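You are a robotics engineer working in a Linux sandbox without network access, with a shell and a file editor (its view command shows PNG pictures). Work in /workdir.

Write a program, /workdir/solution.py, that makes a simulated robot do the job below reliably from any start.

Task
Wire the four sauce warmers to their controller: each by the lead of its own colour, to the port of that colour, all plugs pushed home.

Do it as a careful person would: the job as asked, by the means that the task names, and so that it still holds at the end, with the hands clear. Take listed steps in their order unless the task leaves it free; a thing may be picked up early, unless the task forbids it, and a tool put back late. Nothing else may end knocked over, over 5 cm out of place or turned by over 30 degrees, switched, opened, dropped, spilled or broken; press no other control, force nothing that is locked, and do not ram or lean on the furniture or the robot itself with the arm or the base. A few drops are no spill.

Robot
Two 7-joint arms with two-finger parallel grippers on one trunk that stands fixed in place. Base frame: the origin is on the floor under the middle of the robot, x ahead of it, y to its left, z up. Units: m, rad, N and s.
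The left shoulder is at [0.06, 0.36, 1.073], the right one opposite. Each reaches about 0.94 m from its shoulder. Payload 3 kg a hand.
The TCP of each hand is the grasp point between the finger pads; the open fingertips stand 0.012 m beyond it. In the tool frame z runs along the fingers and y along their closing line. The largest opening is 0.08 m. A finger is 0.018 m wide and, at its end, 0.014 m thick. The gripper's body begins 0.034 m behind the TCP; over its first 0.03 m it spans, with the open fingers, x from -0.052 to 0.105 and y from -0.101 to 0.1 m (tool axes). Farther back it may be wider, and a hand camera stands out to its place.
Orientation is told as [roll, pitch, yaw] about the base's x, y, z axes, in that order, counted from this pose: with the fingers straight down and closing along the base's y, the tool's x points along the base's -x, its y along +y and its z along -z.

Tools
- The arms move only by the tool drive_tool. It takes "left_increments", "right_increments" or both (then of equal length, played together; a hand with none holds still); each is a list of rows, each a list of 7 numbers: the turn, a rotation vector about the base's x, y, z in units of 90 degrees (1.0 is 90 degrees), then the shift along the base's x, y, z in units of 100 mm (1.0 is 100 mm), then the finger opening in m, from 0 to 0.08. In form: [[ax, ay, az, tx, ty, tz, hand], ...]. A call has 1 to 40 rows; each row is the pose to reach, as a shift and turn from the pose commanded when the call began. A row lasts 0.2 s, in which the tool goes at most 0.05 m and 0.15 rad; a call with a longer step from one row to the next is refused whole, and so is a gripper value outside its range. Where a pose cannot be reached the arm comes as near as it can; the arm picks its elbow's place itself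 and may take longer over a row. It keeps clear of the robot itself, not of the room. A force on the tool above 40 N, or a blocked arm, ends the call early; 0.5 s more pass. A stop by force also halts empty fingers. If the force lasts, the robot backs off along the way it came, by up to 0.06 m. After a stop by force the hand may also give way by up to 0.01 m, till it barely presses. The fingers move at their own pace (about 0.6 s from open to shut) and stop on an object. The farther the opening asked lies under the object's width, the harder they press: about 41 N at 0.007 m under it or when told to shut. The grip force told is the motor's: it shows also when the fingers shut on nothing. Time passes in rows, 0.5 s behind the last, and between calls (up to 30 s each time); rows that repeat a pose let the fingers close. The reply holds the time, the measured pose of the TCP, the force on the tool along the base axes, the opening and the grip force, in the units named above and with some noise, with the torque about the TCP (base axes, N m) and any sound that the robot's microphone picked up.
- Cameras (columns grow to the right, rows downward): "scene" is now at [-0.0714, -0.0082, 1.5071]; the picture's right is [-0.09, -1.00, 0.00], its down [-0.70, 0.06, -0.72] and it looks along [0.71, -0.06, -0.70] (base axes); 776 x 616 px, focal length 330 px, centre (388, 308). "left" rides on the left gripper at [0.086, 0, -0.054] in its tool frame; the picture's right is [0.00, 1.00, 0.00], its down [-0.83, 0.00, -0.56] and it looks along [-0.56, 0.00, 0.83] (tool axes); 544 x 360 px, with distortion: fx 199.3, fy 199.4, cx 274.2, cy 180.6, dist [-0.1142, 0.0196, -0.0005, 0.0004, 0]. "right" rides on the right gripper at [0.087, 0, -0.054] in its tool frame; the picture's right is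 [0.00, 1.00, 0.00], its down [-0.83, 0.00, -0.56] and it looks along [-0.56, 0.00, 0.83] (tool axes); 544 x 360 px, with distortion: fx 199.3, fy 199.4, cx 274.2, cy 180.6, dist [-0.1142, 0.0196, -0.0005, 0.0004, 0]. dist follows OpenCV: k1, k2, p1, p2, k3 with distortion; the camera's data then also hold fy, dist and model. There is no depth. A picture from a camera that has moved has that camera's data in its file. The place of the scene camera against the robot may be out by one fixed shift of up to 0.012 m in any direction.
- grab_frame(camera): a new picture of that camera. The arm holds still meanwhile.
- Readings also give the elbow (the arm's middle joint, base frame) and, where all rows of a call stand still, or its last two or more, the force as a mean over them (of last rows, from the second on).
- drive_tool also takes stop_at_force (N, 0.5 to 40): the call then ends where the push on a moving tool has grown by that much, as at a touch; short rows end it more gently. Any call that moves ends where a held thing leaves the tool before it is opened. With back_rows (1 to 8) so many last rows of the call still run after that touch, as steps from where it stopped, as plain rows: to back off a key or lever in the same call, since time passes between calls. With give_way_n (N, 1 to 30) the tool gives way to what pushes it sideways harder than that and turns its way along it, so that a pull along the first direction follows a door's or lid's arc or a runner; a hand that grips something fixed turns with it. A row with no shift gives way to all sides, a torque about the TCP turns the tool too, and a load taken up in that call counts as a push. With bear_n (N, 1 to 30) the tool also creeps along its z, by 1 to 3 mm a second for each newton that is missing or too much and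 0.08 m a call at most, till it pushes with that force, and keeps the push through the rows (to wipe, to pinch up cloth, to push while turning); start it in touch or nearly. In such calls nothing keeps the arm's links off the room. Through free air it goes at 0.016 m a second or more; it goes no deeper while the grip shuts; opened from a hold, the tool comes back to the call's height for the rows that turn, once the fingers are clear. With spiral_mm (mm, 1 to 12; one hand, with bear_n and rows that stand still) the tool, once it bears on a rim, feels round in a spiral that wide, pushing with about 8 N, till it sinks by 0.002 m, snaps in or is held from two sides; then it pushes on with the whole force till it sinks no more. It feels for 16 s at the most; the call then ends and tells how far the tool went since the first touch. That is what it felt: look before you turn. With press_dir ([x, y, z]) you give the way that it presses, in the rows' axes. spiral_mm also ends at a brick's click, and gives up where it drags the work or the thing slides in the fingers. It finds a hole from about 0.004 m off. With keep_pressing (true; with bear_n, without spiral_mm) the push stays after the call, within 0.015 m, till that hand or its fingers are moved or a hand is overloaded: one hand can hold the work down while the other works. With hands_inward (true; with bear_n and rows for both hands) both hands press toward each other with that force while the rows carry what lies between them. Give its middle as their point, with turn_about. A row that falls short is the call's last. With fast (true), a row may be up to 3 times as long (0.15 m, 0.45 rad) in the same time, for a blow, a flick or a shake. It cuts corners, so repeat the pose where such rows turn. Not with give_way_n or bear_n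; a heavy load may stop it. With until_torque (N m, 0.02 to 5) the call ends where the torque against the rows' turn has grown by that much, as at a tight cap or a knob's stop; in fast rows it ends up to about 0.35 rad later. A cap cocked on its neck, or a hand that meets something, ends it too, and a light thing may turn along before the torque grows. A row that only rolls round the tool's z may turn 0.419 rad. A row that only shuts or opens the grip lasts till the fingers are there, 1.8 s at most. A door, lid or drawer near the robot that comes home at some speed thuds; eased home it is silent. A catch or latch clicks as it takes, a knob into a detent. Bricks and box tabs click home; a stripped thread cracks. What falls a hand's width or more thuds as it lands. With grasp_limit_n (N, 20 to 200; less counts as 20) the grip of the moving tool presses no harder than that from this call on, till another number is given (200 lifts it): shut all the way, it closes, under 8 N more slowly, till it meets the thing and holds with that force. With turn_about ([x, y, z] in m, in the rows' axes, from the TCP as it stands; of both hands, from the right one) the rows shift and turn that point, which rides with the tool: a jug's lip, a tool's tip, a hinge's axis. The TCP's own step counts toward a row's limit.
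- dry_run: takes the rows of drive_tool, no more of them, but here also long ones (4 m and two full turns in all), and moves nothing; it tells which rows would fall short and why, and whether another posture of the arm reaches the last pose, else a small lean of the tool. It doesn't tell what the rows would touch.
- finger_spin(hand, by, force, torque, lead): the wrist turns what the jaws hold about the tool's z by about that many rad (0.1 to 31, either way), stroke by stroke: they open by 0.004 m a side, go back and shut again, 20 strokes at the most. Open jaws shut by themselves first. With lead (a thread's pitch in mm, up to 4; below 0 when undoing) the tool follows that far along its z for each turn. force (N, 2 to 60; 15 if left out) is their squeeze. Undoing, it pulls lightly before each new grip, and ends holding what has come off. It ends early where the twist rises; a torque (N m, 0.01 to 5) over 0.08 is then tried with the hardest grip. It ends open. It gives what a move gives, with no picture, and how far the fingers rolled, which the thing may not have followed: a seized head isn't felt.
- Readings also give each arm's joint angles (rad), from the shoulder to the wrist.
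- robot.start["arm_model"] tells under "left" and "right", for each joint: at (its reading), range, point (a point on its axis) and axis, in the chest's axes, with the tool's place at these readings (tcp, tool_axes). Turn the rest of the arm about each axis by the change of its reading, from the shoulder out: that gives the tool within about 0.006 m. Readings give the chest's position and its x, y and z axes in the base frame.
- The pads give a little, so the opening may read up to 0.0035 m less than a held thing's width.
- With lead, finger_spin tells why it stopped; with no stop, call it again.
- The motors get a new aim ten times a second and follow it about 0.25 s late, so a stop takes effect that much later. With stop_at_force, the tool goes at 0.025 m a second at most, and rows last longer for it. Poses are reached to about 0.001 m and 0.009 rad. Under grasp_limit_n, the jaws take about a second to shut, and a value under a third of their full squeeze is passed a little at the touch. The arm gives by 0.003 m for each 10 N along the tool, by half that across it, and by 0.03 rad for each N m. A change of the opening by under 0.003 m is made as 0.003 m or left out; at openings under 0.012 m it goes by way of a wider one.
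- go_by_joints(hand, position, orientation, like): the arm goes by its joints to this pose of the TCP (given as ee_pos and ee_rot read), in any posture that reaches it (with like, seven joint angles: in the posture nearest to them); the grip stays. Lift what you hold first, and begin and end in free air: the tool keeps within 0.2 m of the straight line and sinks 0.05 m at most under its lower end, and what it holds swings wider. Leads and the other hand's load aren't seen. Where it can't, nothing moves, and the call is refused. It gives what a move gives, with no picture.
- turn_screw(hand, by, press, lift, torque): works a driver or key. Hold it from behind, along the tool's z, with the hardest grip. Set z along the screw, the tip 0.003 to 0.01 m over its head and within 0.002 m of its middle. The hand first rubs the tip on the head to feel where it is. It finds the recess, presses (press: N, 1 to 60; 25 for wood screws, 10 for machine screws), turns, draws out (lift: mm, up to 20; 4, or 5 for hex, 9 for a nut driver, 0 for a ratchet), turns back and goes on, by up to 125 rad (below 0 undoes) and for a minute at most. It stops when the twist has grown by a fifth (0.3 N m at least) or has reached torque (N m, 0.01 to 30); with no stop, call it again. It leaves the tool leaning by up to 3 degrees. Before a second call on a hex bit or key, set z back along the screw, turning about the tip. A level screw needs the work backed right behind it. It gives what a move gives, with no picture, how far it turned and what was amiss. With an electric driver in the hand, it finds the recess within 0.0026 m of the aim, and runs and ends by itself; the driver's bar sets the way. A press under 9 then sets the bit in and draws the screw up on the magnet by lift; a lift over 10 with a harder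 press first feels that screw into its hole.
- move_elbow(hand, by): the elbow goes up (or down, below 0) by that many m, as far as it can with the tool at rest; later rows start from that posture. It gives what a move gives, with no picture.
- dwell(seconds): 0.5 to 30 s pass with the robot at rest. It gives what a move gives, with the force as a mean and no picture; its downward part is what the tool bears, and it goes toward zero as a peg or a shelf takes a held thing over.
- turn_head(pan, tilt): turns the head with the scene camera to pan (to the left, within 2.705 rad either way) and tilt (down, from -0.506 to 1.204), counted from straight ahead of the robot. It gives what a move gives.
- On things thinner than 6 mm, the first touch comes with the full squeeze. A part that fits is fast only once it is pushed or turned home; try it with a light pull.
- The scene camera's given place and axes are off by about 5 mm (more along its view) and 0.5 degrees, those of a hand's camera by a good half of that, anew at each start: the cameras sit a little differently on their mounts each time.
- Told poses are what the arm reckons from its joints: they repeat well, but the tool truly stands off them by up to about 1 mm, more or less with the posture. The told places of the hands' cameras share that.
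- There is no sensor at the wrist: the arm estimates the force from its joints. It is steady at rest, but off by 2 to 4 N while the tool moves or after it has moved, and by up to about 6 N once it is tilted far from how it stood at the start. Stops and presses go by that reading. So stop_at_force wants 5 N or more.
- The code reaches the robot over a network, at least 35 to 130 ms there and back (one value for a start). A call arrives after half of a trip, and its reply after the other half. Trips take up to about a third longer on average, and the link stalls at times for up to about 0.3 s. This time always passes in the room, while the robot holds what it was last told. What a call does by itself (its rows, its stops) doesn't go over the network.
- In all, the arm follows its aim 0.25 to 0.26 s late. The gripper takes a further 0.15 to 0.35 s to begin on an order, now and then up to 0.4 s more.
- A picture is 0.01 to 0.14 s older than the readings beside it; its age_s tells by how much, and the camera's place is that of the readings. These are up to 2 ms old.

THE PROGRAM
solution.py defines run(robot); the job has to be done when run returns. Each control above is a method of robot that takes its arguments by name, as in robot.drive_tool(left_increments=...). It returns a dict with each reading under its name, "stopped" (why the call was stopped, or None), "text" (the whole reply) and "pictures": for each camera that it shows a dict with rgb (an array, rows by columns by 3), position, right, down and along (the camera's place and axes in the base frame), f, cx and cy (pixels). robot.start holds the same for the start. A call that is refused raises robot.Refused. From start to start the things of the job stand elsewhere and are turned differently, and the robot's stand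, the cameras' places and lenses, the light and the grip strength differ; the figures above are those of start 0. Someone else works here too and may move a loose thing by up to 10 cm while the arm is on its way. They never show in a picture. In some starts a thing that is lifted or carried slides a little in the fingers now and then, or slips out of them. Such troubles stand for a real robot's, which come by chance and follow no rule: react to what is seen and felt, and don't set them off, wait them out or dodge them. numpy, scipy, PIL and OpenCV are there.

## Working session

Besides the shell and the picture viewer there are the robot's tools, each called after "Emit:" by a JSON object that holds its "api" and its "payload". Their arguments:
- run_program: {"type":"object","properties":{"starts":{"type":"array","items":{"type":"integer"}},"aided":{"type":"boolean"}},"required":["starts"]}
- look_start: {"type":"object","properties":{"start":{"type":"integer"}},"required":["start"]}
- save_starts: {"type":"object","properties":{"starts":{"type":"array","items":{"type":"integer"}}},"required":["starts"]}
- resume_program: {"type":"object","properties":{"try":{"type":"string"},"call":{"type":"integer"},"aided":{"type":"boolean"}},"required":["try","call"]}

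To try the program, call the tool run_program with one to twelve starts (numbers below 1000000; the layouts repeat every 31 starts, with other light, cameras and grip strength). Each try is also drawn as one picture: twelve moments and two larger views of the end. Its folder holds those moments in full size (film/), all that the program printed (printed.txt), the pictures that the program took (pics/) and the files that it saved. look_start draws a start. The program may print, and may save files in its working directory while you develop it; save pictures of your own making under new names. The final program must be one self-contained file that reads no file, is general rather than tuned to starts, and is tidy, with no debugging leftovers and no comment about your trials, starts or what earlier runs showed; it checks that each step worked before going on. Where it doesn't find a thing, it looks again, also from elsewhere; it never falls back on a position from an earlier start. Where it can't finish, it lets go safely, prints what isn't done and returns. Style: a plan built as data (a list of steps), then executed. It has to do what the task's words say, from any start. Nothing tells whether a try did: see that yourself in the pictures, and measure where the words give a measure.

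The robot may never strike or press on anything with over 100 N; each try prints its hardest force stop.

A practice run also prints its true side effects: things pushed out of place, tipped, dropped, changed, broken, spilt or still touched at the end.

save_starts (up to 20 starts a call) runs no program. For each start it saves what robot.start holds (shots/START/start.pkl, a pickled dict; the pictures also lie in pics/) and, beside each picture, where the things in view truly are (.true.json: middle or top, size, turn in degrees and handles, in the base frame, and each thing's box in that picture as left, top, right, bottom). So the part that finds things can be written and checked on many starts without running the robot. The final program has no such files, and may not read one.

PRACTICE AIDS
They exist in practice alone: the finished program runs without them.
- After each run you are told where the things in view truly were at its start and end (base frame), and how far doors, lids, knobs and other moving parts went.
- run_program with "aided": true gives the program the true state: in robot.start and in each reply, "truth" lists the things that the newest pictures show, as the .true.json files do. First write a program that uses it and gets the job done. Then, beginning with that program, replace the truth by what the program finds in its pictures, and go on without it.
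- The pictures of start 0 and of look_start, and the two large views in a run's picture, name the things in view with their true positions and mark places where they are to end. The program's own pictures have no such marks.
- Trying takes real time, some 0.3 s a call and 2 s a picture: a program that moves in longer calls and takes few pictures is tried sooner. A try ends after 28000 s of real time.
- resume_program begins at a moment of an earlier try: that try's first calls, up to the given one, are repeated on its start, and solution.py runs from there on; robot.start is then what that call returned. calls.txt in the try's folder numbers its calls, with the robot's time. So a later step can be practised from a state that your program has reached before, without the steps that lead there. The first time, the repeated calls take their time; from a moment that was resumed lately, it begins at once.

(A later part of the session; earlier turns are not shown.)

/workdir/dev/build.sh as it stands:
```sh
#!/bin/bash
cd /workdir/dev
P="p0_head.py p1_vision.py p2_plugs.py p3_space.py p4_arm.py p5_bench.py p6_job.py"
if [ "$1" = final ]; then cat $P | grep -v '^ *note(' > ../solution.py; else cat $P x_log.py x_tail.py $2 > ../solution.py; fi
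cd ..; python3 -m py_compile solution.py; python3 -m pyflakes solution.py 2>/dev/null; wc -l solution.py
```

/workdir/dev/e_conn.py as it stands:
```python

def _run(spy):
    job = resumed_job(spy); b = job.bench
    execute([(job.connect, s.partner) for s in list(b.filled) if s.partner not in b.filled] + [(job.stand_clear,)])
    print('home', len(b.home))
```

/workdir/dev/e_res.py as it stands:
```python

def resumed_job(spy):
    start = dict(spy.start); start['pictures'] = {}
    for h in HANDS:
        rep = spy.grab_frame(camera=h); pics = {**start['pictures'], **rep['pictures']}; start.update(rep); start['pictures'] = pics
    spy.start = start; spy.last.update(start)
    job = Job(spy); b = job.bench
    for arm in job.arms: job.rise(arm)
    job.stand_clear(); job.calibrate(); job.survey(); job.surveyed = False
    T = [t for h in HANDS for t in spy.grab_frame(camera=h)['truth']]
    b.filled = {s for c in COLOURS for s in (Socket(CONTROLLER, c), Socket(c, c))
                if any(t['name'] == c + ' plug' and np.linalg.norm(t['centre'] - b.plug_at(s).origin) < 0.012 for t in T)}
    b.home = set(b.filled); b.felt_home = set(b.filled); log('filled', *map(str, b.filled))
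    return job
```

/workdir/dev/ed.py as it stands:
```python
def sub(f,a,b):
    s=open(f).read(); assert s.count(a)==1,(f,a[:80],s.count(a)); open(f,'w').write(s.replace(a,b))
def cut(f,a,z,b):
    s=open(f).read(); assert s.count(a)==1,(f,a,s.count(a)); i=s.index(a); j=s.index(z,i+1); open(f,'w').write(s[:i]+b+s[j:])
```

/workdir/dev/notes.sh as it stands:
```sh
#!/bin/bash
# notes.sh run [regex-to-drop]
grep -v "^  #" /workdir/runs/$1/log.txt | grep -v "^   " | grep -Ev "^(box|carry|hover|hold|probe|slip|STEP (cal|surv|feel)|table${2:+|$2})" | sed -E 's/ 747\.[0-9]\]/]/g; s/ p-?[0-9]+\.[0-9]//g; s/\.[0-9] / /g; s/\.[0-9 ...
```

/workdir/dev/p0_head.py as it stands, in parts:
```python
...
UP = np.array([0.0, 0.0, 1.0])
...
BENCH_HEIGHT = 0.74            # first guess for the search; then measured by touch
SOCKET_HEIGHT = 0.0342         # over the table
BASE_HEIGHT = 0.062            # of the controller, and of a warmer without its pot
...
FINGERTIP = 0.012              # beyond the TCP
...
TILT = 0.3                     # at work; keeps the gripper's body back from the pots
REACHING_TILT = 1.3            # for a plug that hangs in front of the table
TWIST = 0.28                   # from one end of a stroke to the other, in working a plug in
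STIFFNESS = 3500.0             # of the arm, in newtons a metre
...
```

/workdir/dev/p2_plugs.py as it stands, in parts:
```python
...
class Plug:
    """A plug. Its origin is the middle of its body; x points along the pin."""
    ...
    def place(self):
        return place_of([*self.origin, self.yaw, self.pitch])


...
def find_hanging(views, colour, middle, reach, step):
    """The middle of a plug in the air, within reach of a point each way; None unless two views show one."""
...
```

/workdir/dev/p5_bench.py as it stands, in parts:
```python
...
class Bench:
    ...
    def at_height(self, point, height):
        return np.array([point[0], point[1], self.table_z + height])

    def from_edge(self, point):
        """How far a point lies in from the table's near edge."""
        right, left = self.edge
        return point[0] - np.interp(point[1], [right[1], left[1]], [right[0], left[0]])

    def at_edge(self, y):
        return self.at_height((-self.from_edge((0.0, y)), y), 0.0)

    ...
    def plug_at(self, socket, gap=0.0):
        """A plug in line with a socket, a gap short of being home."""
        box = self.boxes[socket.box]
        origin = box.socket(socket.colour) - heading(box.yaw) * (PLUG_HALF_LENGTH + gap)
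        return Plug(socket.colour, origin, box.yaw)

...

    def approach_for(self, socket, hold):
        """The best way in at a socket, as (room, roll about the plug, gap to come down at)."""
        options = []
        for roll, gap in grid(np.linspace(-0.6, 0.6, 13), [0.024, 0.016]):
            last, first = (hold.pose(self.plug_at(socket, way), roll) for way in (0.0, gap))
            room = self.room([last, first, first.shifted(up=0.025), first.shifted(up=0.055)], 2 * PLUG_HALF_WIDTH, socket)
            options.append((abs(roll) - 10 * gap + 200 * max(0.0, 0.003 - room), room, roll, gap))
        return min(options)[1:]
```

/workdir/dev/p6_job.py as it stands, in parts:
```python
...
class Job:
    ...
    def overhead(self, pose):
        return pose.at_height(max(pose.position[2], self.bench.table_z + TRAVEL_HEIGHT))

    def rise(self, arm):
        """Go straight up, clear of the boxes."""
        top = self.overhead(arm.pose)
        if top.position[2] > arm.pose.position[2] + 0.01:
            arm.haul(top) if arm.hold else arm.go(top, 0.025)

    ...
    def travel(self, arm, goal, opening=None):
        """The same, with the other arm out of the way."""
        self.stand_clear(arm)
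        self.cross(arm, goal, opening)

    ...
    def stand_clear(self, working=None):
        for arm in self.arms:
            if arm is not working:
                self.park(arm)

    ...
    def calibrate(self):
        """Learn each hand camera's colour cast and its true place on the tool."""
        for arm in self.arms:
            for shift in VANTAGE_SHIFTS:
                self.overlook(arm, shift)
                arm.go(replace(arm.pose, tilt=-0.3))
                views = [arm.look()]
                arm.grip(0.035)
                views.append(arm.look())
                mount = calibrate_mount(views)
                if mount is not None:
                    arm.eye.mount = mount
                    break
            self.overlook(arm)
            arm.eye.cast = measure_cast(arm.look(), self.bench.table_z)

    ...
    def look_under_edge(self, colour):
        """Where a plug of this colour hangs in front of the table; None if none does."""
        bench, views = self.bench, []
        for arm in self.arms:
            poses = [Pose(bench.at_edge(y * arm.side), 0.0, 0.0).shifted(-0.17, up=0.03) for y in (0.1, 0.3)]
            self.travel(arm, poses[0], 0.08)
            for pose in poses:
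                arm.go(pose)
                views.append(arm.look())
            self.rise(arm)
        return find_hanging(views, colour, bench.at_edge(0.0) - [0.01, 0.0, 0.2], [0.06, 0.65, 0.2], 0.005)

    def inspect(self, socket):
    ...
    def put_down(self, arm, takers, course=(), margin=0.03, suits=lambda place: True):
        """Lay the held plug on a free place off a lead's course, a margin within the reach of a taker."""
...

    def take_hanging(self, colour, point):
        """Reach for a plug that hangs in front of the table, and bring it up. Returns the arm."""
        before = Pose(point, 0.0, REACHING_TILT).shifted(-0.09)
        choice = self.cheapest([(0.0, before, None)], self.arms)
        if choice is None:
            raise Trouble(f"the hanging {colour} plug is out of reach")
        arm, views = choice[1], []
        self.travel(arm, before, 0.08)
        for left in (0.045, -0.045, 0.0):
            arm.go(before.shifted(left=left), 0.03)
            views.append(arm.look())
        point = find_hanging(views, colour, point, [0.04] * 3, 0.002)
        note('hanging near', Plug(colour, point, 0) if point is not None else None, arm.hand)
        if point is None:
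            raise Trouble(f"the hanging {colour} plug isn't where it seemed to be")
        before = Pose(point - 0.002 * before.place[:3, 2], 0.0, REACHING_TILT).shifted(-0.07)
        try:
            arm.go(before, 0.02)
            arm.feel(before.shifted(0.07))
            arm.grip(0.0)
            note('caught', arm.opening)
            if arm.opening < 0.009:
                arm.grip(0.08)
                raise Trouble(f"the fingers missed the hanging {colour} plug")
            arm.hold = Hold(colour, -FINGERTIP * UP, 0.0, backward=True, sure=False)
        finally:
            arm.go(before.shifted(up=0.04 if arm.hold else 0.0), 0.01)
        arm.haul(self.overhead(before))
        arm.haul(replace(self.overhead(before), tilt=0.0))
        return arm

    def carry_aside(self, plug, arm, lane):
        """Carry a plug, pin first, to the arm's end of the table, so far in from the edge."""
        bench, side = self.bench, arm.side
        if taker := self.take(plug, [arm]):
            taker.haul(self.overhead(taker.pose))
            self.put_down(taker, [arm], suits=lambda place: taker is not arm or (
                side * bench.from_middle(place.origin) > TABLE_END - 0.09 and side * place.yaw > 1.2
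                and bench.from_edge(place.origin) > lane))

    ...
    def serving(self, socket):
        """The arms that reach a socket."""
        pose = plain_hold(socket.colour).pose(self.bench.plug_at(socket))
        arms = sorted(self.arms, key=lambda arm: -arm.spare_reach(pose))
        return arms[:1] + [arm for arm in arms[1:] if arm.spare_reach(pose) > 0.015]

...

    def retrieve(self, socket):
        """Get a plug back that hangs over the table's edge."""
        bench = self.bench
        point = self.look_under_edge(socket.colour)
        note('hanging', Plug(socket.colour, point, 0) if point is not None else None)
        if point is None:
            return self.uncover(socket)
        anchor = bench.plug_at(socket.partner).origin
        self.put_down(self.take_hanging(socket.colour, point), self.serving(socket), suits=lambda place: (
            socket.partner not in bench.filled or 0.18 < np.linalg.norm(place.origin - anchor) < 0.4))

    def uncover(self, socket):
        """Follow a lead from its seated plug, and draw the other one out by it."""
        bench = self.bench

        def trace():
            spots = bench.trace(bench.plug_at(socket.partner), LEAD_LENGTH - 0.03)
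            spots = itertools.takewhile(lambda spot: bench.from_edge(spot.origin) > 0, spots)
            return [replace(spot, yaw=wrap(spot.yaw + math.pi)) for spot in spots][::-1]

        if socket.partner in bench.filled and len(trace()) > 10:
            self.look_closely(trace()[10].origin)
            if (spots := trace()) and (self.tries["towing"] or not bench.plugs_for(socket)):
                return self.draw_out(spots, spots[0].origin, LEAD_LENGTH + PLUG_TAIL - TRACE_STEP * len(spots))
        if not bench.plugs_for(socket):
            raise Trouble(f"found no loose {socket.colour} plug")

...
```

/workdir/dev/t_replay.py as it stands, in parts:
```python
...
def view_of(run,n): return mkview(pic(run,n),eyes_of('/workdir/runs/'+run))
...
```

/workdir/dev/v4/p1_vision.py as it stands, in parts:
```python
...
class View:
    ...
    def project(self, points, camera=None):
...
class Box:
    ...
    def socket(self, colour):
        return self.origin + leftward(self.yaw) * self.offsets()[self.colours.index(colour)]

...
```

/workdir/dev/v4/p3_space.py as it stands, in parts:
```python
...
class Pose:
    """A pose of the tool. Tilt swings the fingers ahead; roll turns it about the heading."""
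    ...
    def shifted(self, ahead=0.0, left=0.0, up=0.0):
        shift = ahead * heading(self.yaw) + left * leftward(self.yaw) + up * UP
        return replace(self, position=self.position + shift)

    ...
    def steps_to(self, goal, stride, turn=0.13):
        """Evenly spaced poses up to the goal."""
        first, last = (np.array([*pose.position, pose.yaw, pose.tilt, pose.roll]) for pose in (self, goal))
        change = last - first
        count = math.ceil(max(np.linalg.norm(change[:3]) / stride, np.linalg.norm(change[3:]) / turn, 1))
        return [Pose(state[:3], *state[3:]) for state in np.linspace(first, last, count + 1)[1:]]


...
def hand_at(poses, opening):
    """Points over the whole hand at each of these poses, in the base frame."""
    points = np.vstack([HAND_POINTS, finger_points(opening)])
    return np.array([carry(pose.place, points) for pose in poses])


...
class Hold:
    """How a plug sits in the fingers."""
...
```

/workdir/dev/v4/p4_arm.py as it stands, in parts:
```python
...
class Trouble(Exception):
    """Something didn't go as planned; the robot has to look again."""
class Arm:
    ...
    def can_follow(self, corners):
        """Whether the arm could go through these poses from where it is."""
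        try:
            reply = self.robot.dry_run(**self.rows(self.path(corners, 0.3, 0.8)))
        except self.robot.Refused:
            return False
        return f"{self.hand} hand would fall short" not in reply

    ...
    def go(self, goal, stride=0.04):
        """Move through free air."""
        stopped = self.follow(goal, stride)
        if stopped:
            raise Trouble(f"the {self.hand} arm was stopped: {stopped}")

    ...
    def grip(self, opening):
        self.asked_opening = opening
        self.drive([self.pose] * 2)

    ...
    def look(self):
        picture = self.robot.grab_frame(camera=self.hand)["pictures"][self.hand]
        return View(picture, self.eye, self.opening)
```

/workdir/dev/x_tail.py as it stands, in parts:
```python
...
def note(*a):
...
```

```bash
cd /workdir; grep "^G" runs/028_start9/log.txt | cut -c1-300
```

```text
G 0.0 0.48 0.85 6 (6: joint 5 ; short by 0.106 m  | 6, 7, 8 (6: joint 2, 5 ; short by 0.14 m  ab | 6, 7, 8 (6: joint 2, 5 ; short by 0.094 m  | 6, 7, 8 (6: the arm would meet the robot's b | 7, 8, 9 (7: the arm would meet the robot's b | 7, 8, 9 (7: the arm would meet the robot's b
G 0.0 0.48 1.0 ok | 5, 6, 7, 8 (5: joint 2, 5 ; short by 0.032 m | 6, 7, 8 (6: joint 2, 5 ; short by 0.13 m  | 6, 7, 8 (6: the arm would meet the robot's b | 7, 8, 9 (7: the arm would meet the robot's b | 7, 8, 9 (7: the arm would meet the robot's b
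G 0.0 0.48 1.2 ok | 5, 6, 7, 8 (5: joint 5 ; short by 0.072 m  | 5, 6, 7, 8 (5: joint 2, 5 ; short by 0.024 m | 5, 6, 7, 8 (5: the arm would meet the robot' | 6, 7, 8, 9 (6: the arm would meet the robot' | 6, 7, 8, 9 (6: the arm would meet the robot'
G 0.0 0.6 0.85 ok | 6, 7, 8 (6: joint 2, 5 ; short by 0.068 m  a | 6, 7, 8 (6: joint 2, 5 ; short by 0.023 m  | 6 (6: the arm would meet the robot's body; s | 7 (7: the arm would meet the robot's body; s | 7 (7: the arm would meet the robot's body; s
G 0.0 0.6 1.0 ok | 6, 7, 8 (6: joint 5, 7 ; short by 0.101 m  a | 6, 7, 8 (6: the arm would meet the robot's b | 6, 7, 8 (6: the arm would meet the robot's b | 7, 8 (7: the arm would meet the robot's body | 7, 8 (7: the arm would meet the robot's body
G 0.0 0.6 1.2 ok | 5, 6, 7, 8 (5: joint 5 ; short by 0.033 m  | 6, 7, 8 (6: the arm would meet the robot's b | 6, 7, 8 (6: the arm would meet the robot's b | 7, 8, 9 (7: the arm would meet the robot's b | 7, 8, 9 (7: the arm would meet the robot's b
G 0.15 0.48 0.85 ok | 4, 5, 6, 7 (4: joint 5 ; short by 0.023 m  | 4, 5, 6, 7 (4: joint 5, 7 ; short by 0.022 m | 5, 6, 7 (5: joint 2, 5 ; short by 0.098 m  | 6, 7, 8 (6: the arm would meet the robot's b | 6, 7, 8 (6: the arm would meet the robot's b
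G 0.15 0.48 1.0 ok | 4, 5 (4: joint 5 ; short by 0.053 m  | 4, 5, 6, 7 (4: joint 5, 7 ; short by 0.053 m | 5, 6, 7 (5: joint 2, 5 ; short by 0.132 m  | 6, 7, 8 (6: the arm would meet the robot's b | 6, 7, 8 (6: the arm would meet the robot's b
G 0.15 0.48 1.2 ok | 4, 5 (4: joint 5 ; short by 0.081 m  | 4, 5, 6, 7 (4: joint 5, 7 ; short by 0.084 m | 4, 5, 6, 7 (4: joint 2, 5 ; short by 0.022 m | 5, 6, 7, 8 (5: the arm would meet the robot' | 5, 6, 7, 8 (5: the arm would meet the robot'
G 0.15 0.6 0.85 ok | 5, 6, 7 (5: joint 5 ; short by 0.085 m  abou | 5, 6, 7 (5: joint 5, 7 ; short by 0.087 m  a | 5, 6, 7 (5: joint 2, 5 ; short by 0.023 m  | 6 (6: the arm would meet the robot's body; s | 6 (6: the arm would meet the robot's body; s
G 0.15 0.6 1.0 ok | 4, 5 (4: joint 5 ; short by 0.009 m  | 4, 5, 6, 7 (4: joint 2, 5 ; short by 0.011 m | 5, 6, 7 (5: joint 2, 5 ; short by 0.054 m  | 6, 7, 8 (6: the arm would meet the robot's b | 6, 7 (6: the arm would meet the robot's body
G 0.15 0.6 1.2 ok | 4, 5 (4: joint 5 ; short by 0.035 m  | 4, 5, 6, 7 (4: joint 5 ; short by 0.045 m  | 5, 6, 7 (5: the arm would meet the robot's b | 6, 7, 8 (6: the arm would meet the robot's b | 6, 7, 8 (6: the arm would meet the robot's b
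G 0.3 0.48 0.85 ok | ok | 4, 5, 6, 7 (4: joint 5 ; short by 0.025 m  | 4, 5, 6, 7 (4: joint 2, 5 ; short by 0.037 m | 5, 6, 7 (5: joint 2, 5 ; short by 0.107 m  | 5, 6, 7 (5: the arm would meet the robot's b
G 0.3 0.48 1.0 ok | ok | 4, 5 (4: joint 5 ; short by 0.049 m  | 4, 5, 6, 7 (4: joint 5, 7 ; short by 0.071 m | 5, 6, 7 (5: joint 2, 5 ; short by 0.133 m  | 5, 6, 7 (5: the arm would meet the robot's b
G 0.3 0.48 1.2 ok | ok | 4 (4: joint 5 ; short by 0.083 m  | 4, 5, 6, 7 (4: joint 2, 5 ; short by 0.096 m | 4, 5, 6, 7 (4: joint 2, 5 ; short by 0.022 m | 5, 6, 7 (5: the arm would meet the robot's b
G 0.3 0.6 0.85 ok | ok | 5, 6, 7 (5: joint 3, 5 ; short by 0.081 m  a | 5, 6, 7 (5: joint 5, 7 ; short by 0.104 m  a | 5, 6, 7 (5: joint 2, 5 ; short by 0.024 m  | ok
G 0.3 0.6 1.0 ok | ok | 4 (4: joint 5 ; short by 0.008 m  | 4, 5, 6, 7 (4: joint 2, 5 ; short by 0.024 m | 5, 6, 7 (5: joint 2, 5 ; short by 0.054 m  | 5 (5: the arm would meet the robot's body; s
G 0.3 0.6 1.2 ok | ok | 4, 5 (4: joint 5 ; short by 0.03 m  | 4, 5, 6, 7 (4: joint 2, 5 ; short by 0.048 m | 5, 6, 7 (5: joint 2, 5 ; short by 0.084 m  | 5, 6, 7 (5: the arm would meet the robot's b
G 0.45 0.48 0.85 ok | ok | ok | 3, 4 (3: joint 5 ; short by 0.008 m  | 4, 5, 6, 7 (4: joint 5, 7 ; short by 0.047 m | 5, 6, 7 (5: joint 2, 5 ; short by 0.117 m 
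G 0.45 0.48 1.0 ok | ok | ok | ok | 4, 5, 6, 7 (4: joint 2, 5 ; short by 0.073 m | 5, 6, 7 (5: joint 2, 5 ; short by 0.144 m 
G 0.45 0.48 1.2 ok | ok | ok | ok | 4, 5, 6, 7 (4: joint 5 ; short by 0.105 m  | 4, 5, 6, 7 (4: joint 2, 5 ; short by 0.031 m
G 0.45 0.6 0.85 ok | ok | ok | 6 (6: joint 5, 7 ; short by 0.012 m  about t | 4, 5, 6, 7 (4: joint 5 ; short by 0.009 m  a | 5, 6, 7 (5: joint 2, 5 ; short by 0.035 m 
G 0.45 0.6 1.0 ok | ok | ok | ok | 4, 5, 6, 7 (4: joint 5 ; short by 0.033 m  | 5, 6, 7 (5: joint 2, 5 ; short by 0.063 m 
G 0.45 0.6 1.2 ok | ok | ok | 4 (4: the arm would meet the robot's body; s | 4, 5, 6, 7 (4: joint 5 ; short by 0.056 m  | 5, 6, 7 (5: joint 2, 5 ; short by 0.091 m 
```

```bash
cd /workdir/dev; cat ed.py; python3 - <<'EOF'
from ed import *
cut('p6_job.py', '    def take_hanging(self', '    def carry_aside(self', '''    def take_hanging(self, colour, point):
        """Reach for a plug that hangs in front of the table, and bring it up. Returns the arm, if one gets there."""
        arms = sorted(self.arms, key=lambda arm: -arm.side * point[1])
        for arm, turn in itertools.product(arms, REACHING_TURNS):
            way = self.bench.way_under_edge(Pose(point, -turn * arm.side, REACHING_TILT))
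            self.stand_clear()
            if way and arm.can_follow([self.overhead(way[0]), *way]):
                break
        else:
            return None
        note('reach', arm.hand, *way)
        self.travel(arm, way[0], 0.06)
        try:
            for pose in way:
                arm.go(pose, 0.02)
            arm.grip(0.0)
            note('caught', arm.opening)
            if arm.opening < 0.009:
                arm.grip(0.06)
                raise Trouble(f"the fingers missed the hanging {colour} plug")
            arm.hold = Hold(colour, -FINGERTIP * UP, 0.0, backward=True, sure=False)
        finally:
            for pose in [*way[-3::-1], replace(way[0], tilt=0.0)]:
                arm.go(pose, 0.02)
        return arm

''')
cut('p6_job.py', '    def retrieve(self', '    def uncover(self', '''    def retrieve(self, socket):
        """Get a plug back that is out of sight: it may hang over the table's edge."""
        bench = self.bench
        point = self.look_under_edge(socket.colour)
        note('hanging', Plug(socket.colour, point, 0) if point is not None else None)
        arm = None if point is None else self.take_hanging(socket.colour, point)
        if arm is None:
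            return self.uncover(socket)
        anchor = bench.plug_at(socket.partner).origin
        self.put_down(arm, self.serving(socket), suits=lambda place: (
            socket.partner not in bench.filled or 0.18 < np.linalg.norm(place.origin - anchor) < 0.4))

''')
sub('p6_job.py', '''        return find_hanging(views, colour, bench.at_edge(0.0) - [0.01, 0.0, 0.2], [0.06, 0.65, 0.2], 0.005)
''', '''        rough = find_hanging(views, colour, bench.at_edge(0.0) - [0.01, 0.0, 0.2], [0.06, 0.65, 0.2], 0.005)
        return None if rough is None else find_hanging(views, colour, rough, [0.01] * 3, 0.001)
''')
sub('p5_bench.py', '''    def approach_for(self''', '''    def way_under_edge(self, goal):
        """Poses that lead from above the table's edge to one below it; none if the hand would graze the top."""
        before = goal.shifted(-0.06)
        outside = replace(before, position=before.position - [self.from_edge(before.position) + 0.11, 0.0, -0.05])
        way = [replace(outside, tilt=TILT).at_height(self.table_z + 0.1), outside, before, goal]
        points = hand_at([pose for start, end in zip(way, way[1:]) for pose in start.steps_to(end, 0.02)], 0.06)
        points = points[np.abs(points[..., 2] - self.table_z + TOP_THICKNESS / 2) < TOP_THICKNESS / 2 + 0.015]
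        return way if self.from_edge(points.T).max(initial=-1.0) < -0.01 else []

    def approach_for(self''')
sub('p0_head.py', '''REACHING_TILT = 1.3            # for a plug that hangs in front of the table
''', '''REACHING_TILT = 1.2            # for a plug that hangs in front of the table
REACHING_TURNS = 0.9, 1.1, 0.6, 0.3, 0.0   # of the hand toward the robot's middle, for the same
''')
sub('p0_head.py', '''SOCKET_HEIGHT =''', '''TOP_THICKNESS = 0.04           # of the table
SOCKET_HEIGHT =''')
EOF
cat e_res.py e_conn.py > e_tmp.py; ./build.sh dev e_tmp.py; ls ../runs/027_start9/*.pkl | sed -n 13,20p; python3 t_pics.py 027_start9:17,18,19,20
```

```text
def sub(f,a,b):
    s=open(f).read(); assert s.count(a)==1,(f,a[:80],s.count(a)); open(f,'w').write(s.replace(a,b))
def cut(f,a,z,b):
    s=open(f).read(); assert s.count(a)==1,(f,a,s.count(a)); i=s.index(a); j=s.index(z,i+1); open(f,'w').write(s[:i]+b+s[j:])
2137 solution.py
../runs/027_start9/p013__right.pkl
../runs/027_start9/p014__left.pkl
../runs/027_start9/p015__left.pkl
../runs/027_start9/p016__right.pkl
../runs/027_start9/p017__left.pkl
../runs/027_start9/p018__left.pkl
../runs/027_start9/p019__right.pkl
../runs/027_start9/p020__right.pkl
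```

View /workdir/dev/a.png

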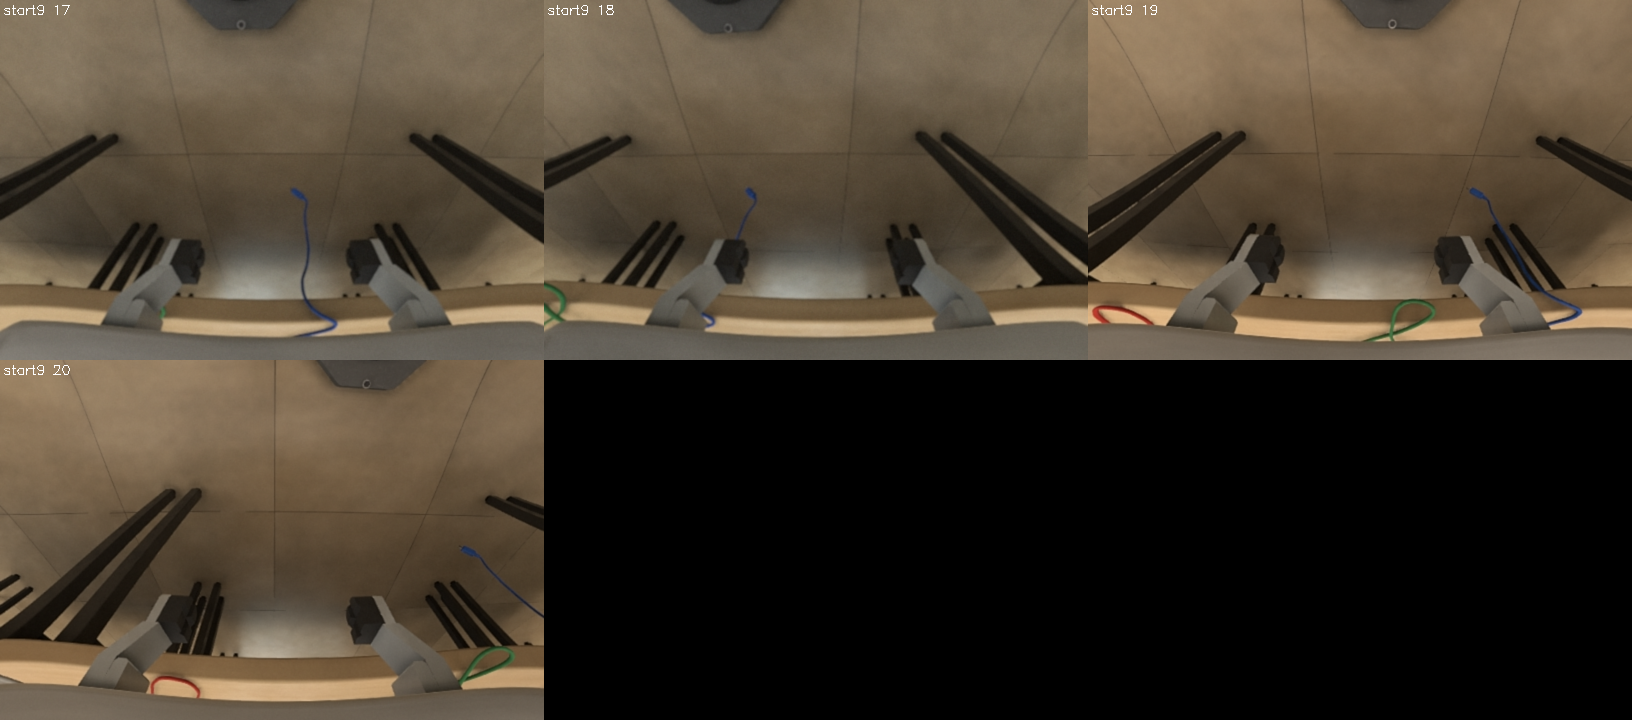

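```bash
cd /workdir/dev; cat t_replay.py; sed -n '/^class View/,/^def /p' p1_vision.py | head -70
```

```text
# rebuild a Bench from a run's pictures
from t_common import *
for _f in ('p4_arm','p5_bench'): exec(compile(open(f'/workdir/dev/{_f}.py').read(),_f,'exec'))
def note(*a): pass
def G(a): return f"G(a{a.along*1000:.0f} u{a.turn:.2f} t{a.tilt:.2f} r{a.roll:.2f} c{a.clearance*1000:.0f} s{a.entry*1000:.0f})"
def PL(p): return f"{p.colour}{np.round(p.origin[:2]*1000)} y{math.degrees(p.yaw):.0f}"
def pic(run,n): return rd(glob.glob(f'/workdir/runs/{run}/p{n:03d}_*')[0])
def view_of(run,n): return mkview(pic(run,n),eyes_of('/workdir/runs/'+run))
def bench_of(run,ns,filled=()):
    b=Bench(); V=[view_of(run,n) for n in ns]; s=int(run.split('start')[1])%31
    b.boxes=full_layout(s)[0]
    for n in (CONTROLLER,*COLOURS): b.update_box(n,V,(.6,1.05,-.65,.65))
    b.filled={Socket(*f) for f in filled}; b.edge=find_table_edge(V,.74); b.update_plugs(V)
    return b
class View:
    """One picture of a hand camera, with maps of what each pixel shows."""

    def __init__(self, picture, eye, opening):
        self.picture, self.eye, self.opening = picture, eye, opening
        self.tool = picture_frame(picture) @ np.linalg.inv(eye.told_mount)
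        self.camera = self.tool @ eye.mount
        rgb = cv2.GaussianBlur(picture["rgb"].astype(np.float32), (0, 0), 0.6)
        logs = np.log(rgb + 5.0)
        self.chroma = logs[..., :2] - logs[..., 1:]
        self.maps = {"light": np.log(rgb.mean(2) + 10.0)}
        for colour in COLOURS:
            self.maps[colour] = self.likeness(colour, WOOD * (0.4 if colour == "blue" else 1.0), 0.25, 0.75)
            self.maps[colour + " lead"] = self.likeness(colour, WOOD, 0.15, 0.45)
        self.maps["any"] = np.max([self.maps[colour] for colour in COLOURS], axis=0)
        self.clear = self.past_the_hand()

    def likeness(self, colour, plain, least, full):
        """How much each pixel is of this colour rather than of the plain one, 0 to 1."""
        way = COLOURS[colour] - plain
        off = self.chroma - (self.eye.cast + plain).astype(np.float32)
        along = off @ way / (way @ way)
        across = np.abs(off @ [way[1], -way[0]]) / (way @ way)
        pure = ramp(across / np.maximum(along, 0.3), 0.9, 0.55)
        return (ramp(along, least, full) * pure).astype(np.float32)

    def past_the_hand(self):
        """1 where the view isn't blocked by the camera's own hand."""
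        clear = np.ones(self.chroma.shape[:2], np.float32)
        half = self.opening / 2
        for side in (1, -1):
            pad = grid([-0.0095, 0.0095], side * (half + np.array([0.0, 0.0135])), [-0.008, 0.0095])
            root = grid([-0.011, 0.011], side * (half + np.array([0.008, 0.028])), [-0.026, -0.04])
            neck = grid([-0.010, 0.010], side * (half + np.array([0.005, 0.0145])), [-0.007])
            for part in (pad, np.vstack([neck, root])):
                self.blank(clear, carry(self.tool, part))
        rim = self.project(carry(self.tool, grid([0.016], np.linspace(-0.11, 0.11, 23), [-0.030])))
        width, height = clear.shape[::-1]
        body = np.vstack([[0, rim[0, 1]], rim, [width, rim[-1, 1]], [width, height], [0, height]])
        cv2.fillPoly(clear, [np.round(body).astype(np.int32)], 0.0)
        return clear

    def blank(self, mask, corners):
        """Zero a mask where a convex solid covers the picture."""
        corners = corners[(corners - self.camera[:3, 3]) @ self.camera[:3, 2] > 0.02]
        if len(corners) > 2:
            halfway = (corners[:, None] + corners).reshape(-1, 3) / 2
            pixels = np.clip(self.project(halfway), -2000, 2000).astype(np.float32)
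            cv2.fillConvexPoly(mask, np.round(cv2.convexHull(pixels)).astype(np.int32), 0.0)

    def without(self, solids):
        """The same view with these convex solids masked out."""
        view = copy.copy(self)
        view.clear = self.clear.copy()
        for corners in solids:
            self.blank(view.clear, corners)
        return view

    def seen_from(self, tool):
        """The same view, as if the tool had stood in this frame."""
        view = copy.copy(self)
        view.tool, view.camera = tool, tool @ self.eye.mount
        return view

    def project(self, points, camera=None):
        camera = self.camera if camera is None else camera
        local = (np.asarray(points) - camera[:3, 3]) @ camera[:3, :3]
        depth = np.maximum(local[..., 2], 1e-3)
        x, y = np.clip(local[..., 0] / depth, -4, 4), np.clip(local[..., 1] / depth, -4, 4)
        k1, k2, p1, p2, k3 = self.picture.get("dist", np.zeros(5))
```

Emit:
{"api": "resume_program", "payload": {"try": "022_start9", "call": 286, "aided": true}}

```text
start 9: the program ran to its end; ended at 873 s after 108 calls; force stops 0; side effects: none; picture: runs/029_start9/film.png
truly, at the start (base frame, m): red lead middle [0.575, -0.273, 0.742]; red plug middle [0.617, -0.128, 0.746], turned -14.0 degrees; red plug middle [0.657, -0.146, 0.746], turned -17.0 degrees; yellow lead middle [0.7, 0.199, 0.743]; yellow plug middle [0.627, 0.068, 0.746], turned -136.0 degrees; yellow plug middle [0.668, 0.051, 0.746], turned 167.0 degrees; green lead middle [0.699, -0.206, 0.742]; green plug middle [0.671, -0.055, 0.746], turned 103.0 degrees; green plug middle [0.714, -0.061, 0.746], turned 64.0 degrees; blue lead middle [0.746, 0.3, 0.744]; blue plug middle [0.692, 0.157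, 0.746], turned -90.0 degrees; blue plug middle [0.739, 0.151, 0.746], turned 148.0 degrees; pesto warmer middle [0.807, -0.142, 0.808], turned -91.0 degrees; curry warmer middle [0.839, 0.241, 0.808], turned -87.0 degrees; gravy warmer middle [0.828, 0.401, 0.808], turned -73.0 degrees; cream warmer middle [0.873, -0.308, 0.808], turned -103.0 degrees
truly, at the end (base frame, m): red lead middle [0.649, -0.459, 0.743]; red plug middle [0.731, -0.551, 0.747], turned 103.0 degrees; red plug middle [0.78, -0.545, 0.746], turned 2.0 degrees; yellow lead middle [0.723, 0.465, 0.747]; yellow plug middle [0.75, 0.604, 0.746], turned -160.0 degrees; yellow plug middle [0.704, 0.585, 0.749], turned 122.0 degrees; green lead middle [0.607, -0.069, 0.752]; green plug middle [0.728, -0.141, 0.774], turned 59.0 degrees; green plug middle [0.756, -0.017, 0.774], turned -10.0 degrees; blue lead middle [0.709, -0.141, 0.768]; blue plug middle [0.758, 0.026, 0.774], turned -93.0 degrees; blue plug middle [0.795, -0.291, 0.774], turned 77.0 degrees; gravy warmer middle [0.828, 0.4, 0.808], turned -73.0 degrees
home 4
```

```bash
cd /workdir/dev; ./notes.sh 029_start9; python3 - <<'EOF'
from t_replay import *
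from scipy.optimize import least_squares
v=view_of('027_start9',17)
for px in [(412,137),(435,137),(115,137),(93,137)]:
    r=least_squares(lambda p: v.project(np.array([[p[0],p[1],0.0]]))[0]-px,[0.6,0.0]); print(px,r.x.round(3))
EOF
```

```text
filled the blue port the green port the green warmer
STEP connect the blue warmer @24 p12
hanging blue[552. 151. 494.] y0 @46 p20
reach left P[442. 198. 840.] y-52 t0.30 r0.00 P[442. 198. 544.] y-52 t1.20 r0.00 P[515. 198. 494.] y-52 t1.20 r0.00 P[552. 151. 494.] y-52 t1.20 r0.00 @48 p20
caught 0.0130 @54 p20
put blue[623. 226 746] y57 0.0480 0.0000 @57 p20
fetch the blue warmer blue[607 243 746] y-0 | way @70 p23
take blue[607 243 746] y-0 0.1808 right G(a0 u0.00 t0.30 r0.00 c1 e0) @72 p23
seat the blue warmer 0.0000 True @106 p27
STEP stand_clear @106 p27Traceback (most recent call last):
  File "<stdin>", line 3, in <module>
  File "/workdir/dev/t_replay.py", line 8, in view_of
    def view_of(run,n): return mkview(pic(run,n),eyes_of('/workdir/runs/'+run))
                                                 ~~~~~~~^^^^^^^^^^^^^^^^^^^^^^
  File "/workdir/dev/t_common.py", line 46, in eyes_of
    for h,(a,b,c) in rd((f if os.path.isdir(f) else os.path.dirname(f))+'/eyes.pkl').items():
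                     ~~^^^^^^^^^^^^^^^^^^^^^^^^^^^^^^^^^^^^^^^^^^^^^^^^^^^^^^^^^^^^^
  File "/workdir/dev/t_common.py", line 9, in rd
    def rd(f): return pickle.load(open(f,'rb'))
                                  ~~~~^^^^^^^^
FileNotFoundError: [Errno 2] No such file or directory: '/workdir/runs/027_start9/eyes.pkl'
```

Emit:
{"api": "resume_program", "payload": {"try": "022_start24", "call": 268, "aided": true}}

```text
start 24: the program ran to its end; ended at 742 s after 104 calls; force stops 1, the hardest at 40 N; side effects: none; picture: runs/030_start24/film.png
truly, at the start (base frame, m): red lead middle [0.58, -0.253, 0.743]; red plug middle [0.574, -0.102, 0.747], turned -98.0 degrees; red plug middle [0.622, -0.107, 0.746], turned 25.0 degrees; yellow lead middle [0.611, 0.379, 0.742]; yellow plug middle [0.617, 0.228, 0.746], turned -169.0 degrees; yellow plug middle [0.66, 0.236, 0.746], turned -24.0 degrees; green lead middle [0.59, -0.067, 0.742]; green plug middle [0.638, 0.076, 0.746], turned -55.0 degrees; green plug middle [0.677, 0.056, 0.746], turned 14.0 degrees; blue lead middle [0.713, 0.299, 0.742]; blue plug middle [0.66, 0.158, 0.746], turned 180.0 degrees; blue plug middle [0.704, 0.149, 0.746], turned -41.0 degrees; pesto warmer middle [0.85, -0.126, 0.808], turned -83.0 degrees; curry warmer middle [0.86, 0.24, 0.808], turned -90.0 degrees; gravy warmer middle [0.84, 0.382, 0.808], turned -85.0 degrees; warmer controller middle [0.832, 0.06, 0.771], turned -84.0 degrees
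truly, at the end (base frame, m): red lead middle [0.548, -0.363, 0.729]; red plug middle [0.555, -0.174, 0.748], turned 0.0 degrees; red plug middle [0.706, -0.334, 0.746], turned -61.0 degrees; yellow lead middle [0.638, 0.199, 0.759]; yellow plug middle [0.752, 0.117, 0.773], turned -176.0 degrees; yellow plug middle [0.781, 0.239, 0.774], turned -95.0 degrees; green lead middle [0.638, -0.131, 0.751]; green plug middle [0.766, -0.014, 0.774], turned -24.0 degrees; green plug middle [0.771, -0.135, 0.774], turned 3.0 degrees; blue lead middle [0.687, -0.136, 0.756]; blue plug middle [0.861, -0.263, 0.774], turned -98.0 degrees; blue plug middle [0.761, 0.03, 0.774], turned 105.0 degrees; gravy warmer middle [0.84, 0.382, 0.808], turned -85.0 degrees
home 6
```

Emit:
{"api": "resume_program", "payload": {"try": "022_start22", "call": 334, "aided": true}}

```text
start 22: the program ran to its end; ended at 796 s after 77 calls; force stops 0; side effects: none; picture: runs/031_start22/film.png
truly, at the start (base frame, m): red lead middle [0.619, -0.157, 0.742]; red plug middle [0.602, -0.007, 0.746], turned -77.0 degrees; red plug middle [0.646, -0.008, 0.746], turned 2.0 degrees; yellow lead middle [0.63, 0.284, 0.744]; yellow plug middle [0.55, 0.158, 0.746], turned 7.0 degrees; yellow plug middle [0.588, 0.137, 0.746], turned -8.0 degrees; green lead middle [0.691, -0.294, 0.742]; green plug middle [0.659, -0.147, 0.746], turned -152.0 degrees; green plug middle [0.703, -0.144, 0.746], turned 3.0 degrees; blue lead middle [0.653, 0.268, 0.744]; blue plug middle [0.666, 0.116, 0.746], turned -82.0 degrees; blue plug middle [0.705, 0.13, 0.746], turned 54.0 degrees; gravy warmer middle [0.783, 0.328, 0.808], turned -85.0 degrees; curry warmer middle [0.812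, 0.175, 0.808], turned -83.0 degrees; pesto warmer middle [0.806, -0.193, 0.808], turned -95.0 degrees
truly, at the end (base frame, m): red lead middle [0.591, -0.577, 0.742]; red plug middle [0.56, -0.427, 0.746], turned -84.0 degrees; red plug middle [0.633, -0.43, 0.746], turned 0.0 degrees; yellow lead middle [0.539, 0.211, 0.671]; yellow plug middle [0.492, 0.225, 0.439], turned -111.0 degrees; green lead middle [0.579, -0.135, 0.751]; blue lead middle [0.643, -0.193, 0.756]; gravy warmer middle [0.783, 0.328, 0.808], turned -85.0 degrees
abort troubles
```

```bash
cd /workdir/dev; ./notes.sh 030_start24; grep -n -B6 -A3 "force\b.*N\|stopped\|above" ../runs/030_start24/log.txt | grep -v stop_at_force | cut -c1-260 | head -30; echo; ./notes.sh 031_start22 | head -20; grep -n "dry\|hang " ../runs/031_start22/log.txt | head -12 | cut -c1-220
```

```text
filled the green port the green warmer the blue warmer the yellow warmer the blue port
STEP connect the yellow port @24 p12
hanging yellow[544. 307. 437.] y0 @46 p20
reach left P[442. 354. 840.] y-52 t0.30 r0.00 P[442. 354. 487.] y-52 t1.20 r0.00 P[507. 354. 437.] y-52 t1.20 r0.00 P[544. 307. 437.] y-52 t1.20 r0.00 @48 p20
caught 0.0166 @54 p20
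put yellow[649. 516 746] y86 0.0000 0.0000 @57 p20
fetch the yellow port yellow[567 589 746] y112 | way @70 p23
take yellow[567 589 746] y112 0.2052 left G(a0 u0.00 t0.30 r0.00 c1 e0) @71 p23
seat the yellow port 0.0025 True @102 p27
STEP stand_clear @102 p27
62-caught 0.0166 @54 p20
63-  #55 [615.9 4s] l7 [0.443, 0.3536, 0.4862] [-0.003, -1.201, -0.897] F [-0.7, -0.9, -0.3] op 0.0166   ['stops so far: 1, the hardest at 40 N']
64-  #56 [620.1 11s] l18 [0.4412, 0.3544, 0.8412] [-0.004, -0.297, -0.902] F [-1.6, 0.0, -0.6] op 0.0166   ['stops so far: 1, the hardest at 40 N']
65-  #57 [621.3 3s] l3 [0.4414, 0.3542, 0.839] [0.0, -0.002, -0.897] F [-2.2, -0.3, 1.0] op 0.0166   ['stops so far: 1, the hardest at 40 N']
66-put yellow[649.  516.7 746.5] y86 p0.0 0.0000 0.0000 @57 p20
67-carry 0.0980 0.0000 @57 p20
71-  #61 [641.0 2s] l2 [0.6495, 0.5168, 0.7585] [-0.002, 0.005, -1.647] F [-1.9, -0.5, -0.8] op 0.0221   ['stops so far: 1, the hardest at 40 N']
72-  #62 [642.4 3s] l4 [0.6492, 0.5163, 0.7879] [-0.002, 0.005, -1.647] F [-0.9, 0.1, -1.4] op 0.0221   ['stops so far: 1, the hardest at 40 N']
73-  #63 [645.2 7s] r7 [0.5989, -0.2007, 0.981] [-0.003, -0.004, -0.004] F [-0.9, 0.7, -0.8] op 0.08   ['stops so far: 1, the hardest at 40 N']
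--
79-  #69 [657.2 2s] l10 [0.5965, 0.5819, 0.9096] [-0.005, 0.002, -0.005] F [-1.9, -0.9, -0.4] op 0.08   ['stops so far: 1, the hardest at 40 N']
80-  #70 pic 23 left
81-fetch the yellow port yellow[567.9 589.8 746.5] y112 p0.1 | way @70 p23
82-  #71 dry [] 0.7s
83-take yellow[567.9 589.8 746.5] y112 p0.1 0.2052 left G(a0 u0.00 t0.30 r0.00 c1 e0) @71 p23
84-  #72 [662.2 2s] l16 [0.5697, 0.5876, 0.9105] [0.002, -0.302, 1.966] F [-0.1, -0.5, 0.5] op 0.0223   ['stops so far: 1, the hardest at 40 N']
87-  #75 pic 24 left
88-hover yellow[566.6 589.6 746. ] y112 p0.0 0.6901 @75 p24
89-      err [-0.4 -0.4  0. ]
90-  #76 [670.5 1s] l2 [0.5672, 0.5869, 0.7802] [0.005, -0.304, 1.956] F [-1.9, 0.0, 0.0] op 0.0223   ['stops so far: 1, the hardest at 40 N']
92-  #78 [673.9 1s] l2 [0.5674, 0.5874, 0.7545] [-0.002, -0.3, 1.958] F [-0.7, -0.5, -0.3] op 0.0124   ['stops so far: 1, the hardest at 40 N']
93-hold [ 2.3 -0.  -8. ] 0.0124 @78 p24
94-carry 0.0980 0.0000 @78 p24
98-  #82 pic 25 left
99-box controller [773.8  51.7 773.4] y6.3 -> [774.5  52.  773.7] y6.5 @82 p25
101-  #84 pic 26 left
102-slip -0.0013 0.0124 @84 p26
103-  #85 [704.4 2s] l3 [0.7364, 0.1148, 0.782] [0.0, -0.299, 0.113] F [-0.3, -1.0, 0.4] op 0.0124   ['stops so far: 1, the hardest at 40 N']
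--
124-   push 8.3 [-8.3  2.9 -0.2]  -0.4 

filled the blue warmer the green port the green warmer the blue port the yellow warmer
STEP connect the yellow port @24 p12
straighten [1 0 -2 2 0 1. -0] [0 -0 -0 2 -0 0 0] @40 p18
TROUBLE the right arm fell short @47 p20
straighten [1 1 -1 2 1 1 -0] [0 -0 -0 2 -0 0 0] @57 p24
straighten [1 0 -2 2 0 1. -0] [0 -0 -0 2 -0 0 0] @65 p26
TROUBLE the right arm fell short @72 p28
TROUBLE the right arm fell short @73 p28
TROUBLE the right arm fell short @74 p28
TROUBLE the right arm fell short @75 p28
TROUBLE the right arm fell short @76 p28
TROUBLE the right arm fell short @77 p28
```

```bash
cd /workdir/dev; sed -n '/#2[4-9] /,/#49 /p' ../runs/031_start22/log.txt | grep -v pic | cut -c1-330 | sed -n 6,28p
```

```text
  #31 [718.6 1s] r6 [0.6193, -0.4004, 0.9798] [0.0, 0.003, 0.003] F [0.1, -0.2, 2.1] op 0.0801   
box blue [ 818.3 -332.3  774.1] y2.7 -> [ 817.  -333.9  773.7] y-1.8 @32 p16
  #33 [721.8 2s] r4 [0.4704, -0.4198, 1.0104] [-0.003, -0.002, 0.0] F [0.8, -3.4, -2.1] op 0.0801   
  #34 [724.5 2s] l11 [0.3296, 0.1006, 0.9102] [0.003, -0.004, 0.0] F [-0.4, -0.5, 0.3] op 0.0801   
  #35 [726.0 1s] l4 [0.3307, 0.0998, 0.7703] [0.0, 0.0, 0.0] F [-1.2, -0.7, -0.4] op 0.0801   
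  #37 [727.8 1s] l6 [0.3305, 0.3004, 0.7701] [-0.002, 0.0, -0.002] F [-0.7, -0.5, 1.7] op 0.0801   
  #39 [732.3 3s] l6 [0.3304, 0.3003, 0.9091] [0.0, 0.0, 0.0] F [-1.7, 0.3, -0.1] op 0.0801   
  #40 [734.8 2s] l6 [0.469, 0.419, 1.0108] [0.0, 0.0, 0.0] F [0.5, -1.1, -0.7] op 0.0801   
straighten [ 1.9  0.6 -2.1  2.6  0.6  1.  -0.6] [ 0.6 -0.5 -0.8  2.6 -0.4  0.9  0.1] @40 p18
  #41 [737.8 2s] l0 [0.4686, 0.4192, 1.0112] [0.002, 0.0, 0.0] F [-1.0, 0.3, -0.3] op 0.0801 {'hand': 'left', 'position': [0.469, 0.419, 1.0108], 'orientation': [0.0, 0.0, 0.0], 'like': [0.634, -0.452, -0.77, 2.578, -0.384, 0.929, 0.148]}  
  #42 [740.3 2s] r10 [0.3299, -0.1001, 0.9097] [-0.004, -0.001, -0.003] F [0.3, -2.4, -0.8] op 0.0801   
  #43 [741.6 1s] r4 [0.3297, -0.0992, 0.7702] [0.0, 0.0, -0.002] F [-0.5, -1.5, -1.3] op 0.0801   
  #45 [743.6 1s] r6 [0.3302, -0.3002, 0.77] [0.005, 0.0, 0.002] F [0.0, 0.1, 0.3] op 0.0801   
  #47 [745.0 1s] r6 [0.3304, -0.3, 0.7964] [0.002, -0.003, 0.002] F [1.4, -1.1, -0.1] op 0.0801   ['right hand out of reach, approached as far as the arm can: row 2 (row 2: joint 4 at its end (1 is at the shoulder); short by 0.021 m and 0.0 rad)']
TROUBLE the right arm fell short @47 p20
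  #48 [749.0 3s] r5 [0.3301, -0.3004, 0.91] [0.002, -0.005, 0.002] F [-1.2, 0.1, -0.8] op 0.0801   
  #49 [751.9 2s] r8 [0.6001, -0.2003, 0.9793] [0.003, 0.003, 0.002] F [0.1, -1.5, 0.9] op 0.0801   
```

```bash
cd /workdir/dev; python3 - <<'EOF'
from ed import *
sub('p6_job.py', '''                views.append(arm.look())
            self.rise(arm)
        rough''', '''                views.append(arm.look())
            arm.go(poses[0])
        rough''')
EOF
./build.sh dev e_tmp.py; python3 seq.py 030_start24:19:24:4 2>&1 | tail -2
```

```text
2137 solution.py
```

Emit:
{"api": "resume_program", "payload": {"try": "022_start22", "call": 334, "aided": true}}

```text
start 22: the program ran to its end; ended at 892 s after 106 calls; force stops 0; side effects: none; picture: runs/032_start22/film.png
truly, at the start (base frame, m): red lead middle [0.619, -0.157, 0.742]; red plug middle [0.602, -0.007, 0.746], turned -77.0 degrees; red plug middle [0.646, -0.008, 0.746], turned 2.0 degrees; yellow lead middle [0.63, 0.284, 0.744]; yellow plug middle [0.55, 0.158, 0.746], turned 7.0 degrees; yellow plug middle [0.588, 0.137, 0.746], turned -8.0 degrees; green lead middle [0.691, -0.294, 0.742]; green plug middle [0.659, -0.147, 0.746], turned -152.0 degrees; green plug middle [0.703, -0.144, 0.746], turned 3.0 degrees; blue lead middle [0.653, 0.268, 0.744]; blue plug middle [0.666, 0.116, 0.746], turned -82.0 degrees; blue plug middle [0.705, 0.13, 0.746], turned 54.0 degrees; gravy warmer middle [0.783, 0.328, 0.808], turned -85.0 degrees; curry warmer middle [0.812, 0.175, 0.808], turned -83.0 degrees; pesto warmer middle [0.806, -0.193, 0.808], turned -95.0 degrees
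truly, at the end (base frame, m): red lead middle [0.591, -0.577, 0.742]; red plug middle [0.56, -0.427, 0.746], turned -84.0 degrees; red plug middle [0.633, -0.43, 0.746], turned 0.0 degrees; yellow lead middle [0.595, 0.13, 0.758]; yellow plug middle [0.727, 0.06, 0.774], turned -28.0 degrees; yellow plug middle [0.733, 0.165, 0.774], turned -166.0 degrees; green lead middle [0.579, -0.135, 0.751]; green plug middle [0.723, -0.072, 0.774], turned 24.0 degrees; green plug middle [0.726, -0.185, 0.773], turned 4.0 degrees; blue lead middle [0.643, -0.193, 0.756]; blue plug middle [0.806, -0.333, 0.774], turned -91.0 degrees; blue plug middle [0.724, -0.028, 0.774], turned -92.0 degrees; gravy warmer middle [0.783, 0.328, 0.808], turned -85.0 degrees
home 6
```

```bash
cd /workdir/dev; ./notes.sh 032_start22 | cut -c1-140; sed -i 's/^MAX_TROUBLES, MAX_CLOCK = .*/MAX_TROUBLES, MAX_CLOCK = 7, 1800/' x_tail.py; ./build.sh dev; mkdir -p v5; cp p?_*.py v5/
```

```text
filled the blue port the blue warmer the green port the green warmer the yellow warmer
STEP connect the yellow port @24 p12
hanging yellow[486. 220. 445.] y0 @47 p20
reach left P[390. 267. 840.] y-52 t0.30 r0.00 P[390. 267. 495.] y-52 t1.20 r0.00 P[449. 267. 445.] y-52 t1.20 r0.00 P[486. 220. 445.] y-52 t
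caught 0.0171 @56 p20
put yellow[597. 427 746] y86 0.0000 0.0000 @59 p20
fetch the yellow port yellow[512 519. 746] y126 | way @72 p23
take yellow[512 519. 746] y126 0.4575 left G(a0 u-0.22 t0.30 r0.00 c1 e0) @73 p23
seat the yellow port 0.0013 True @104 p27
STEP stand_clear @104 p27
2118 solution.py
```

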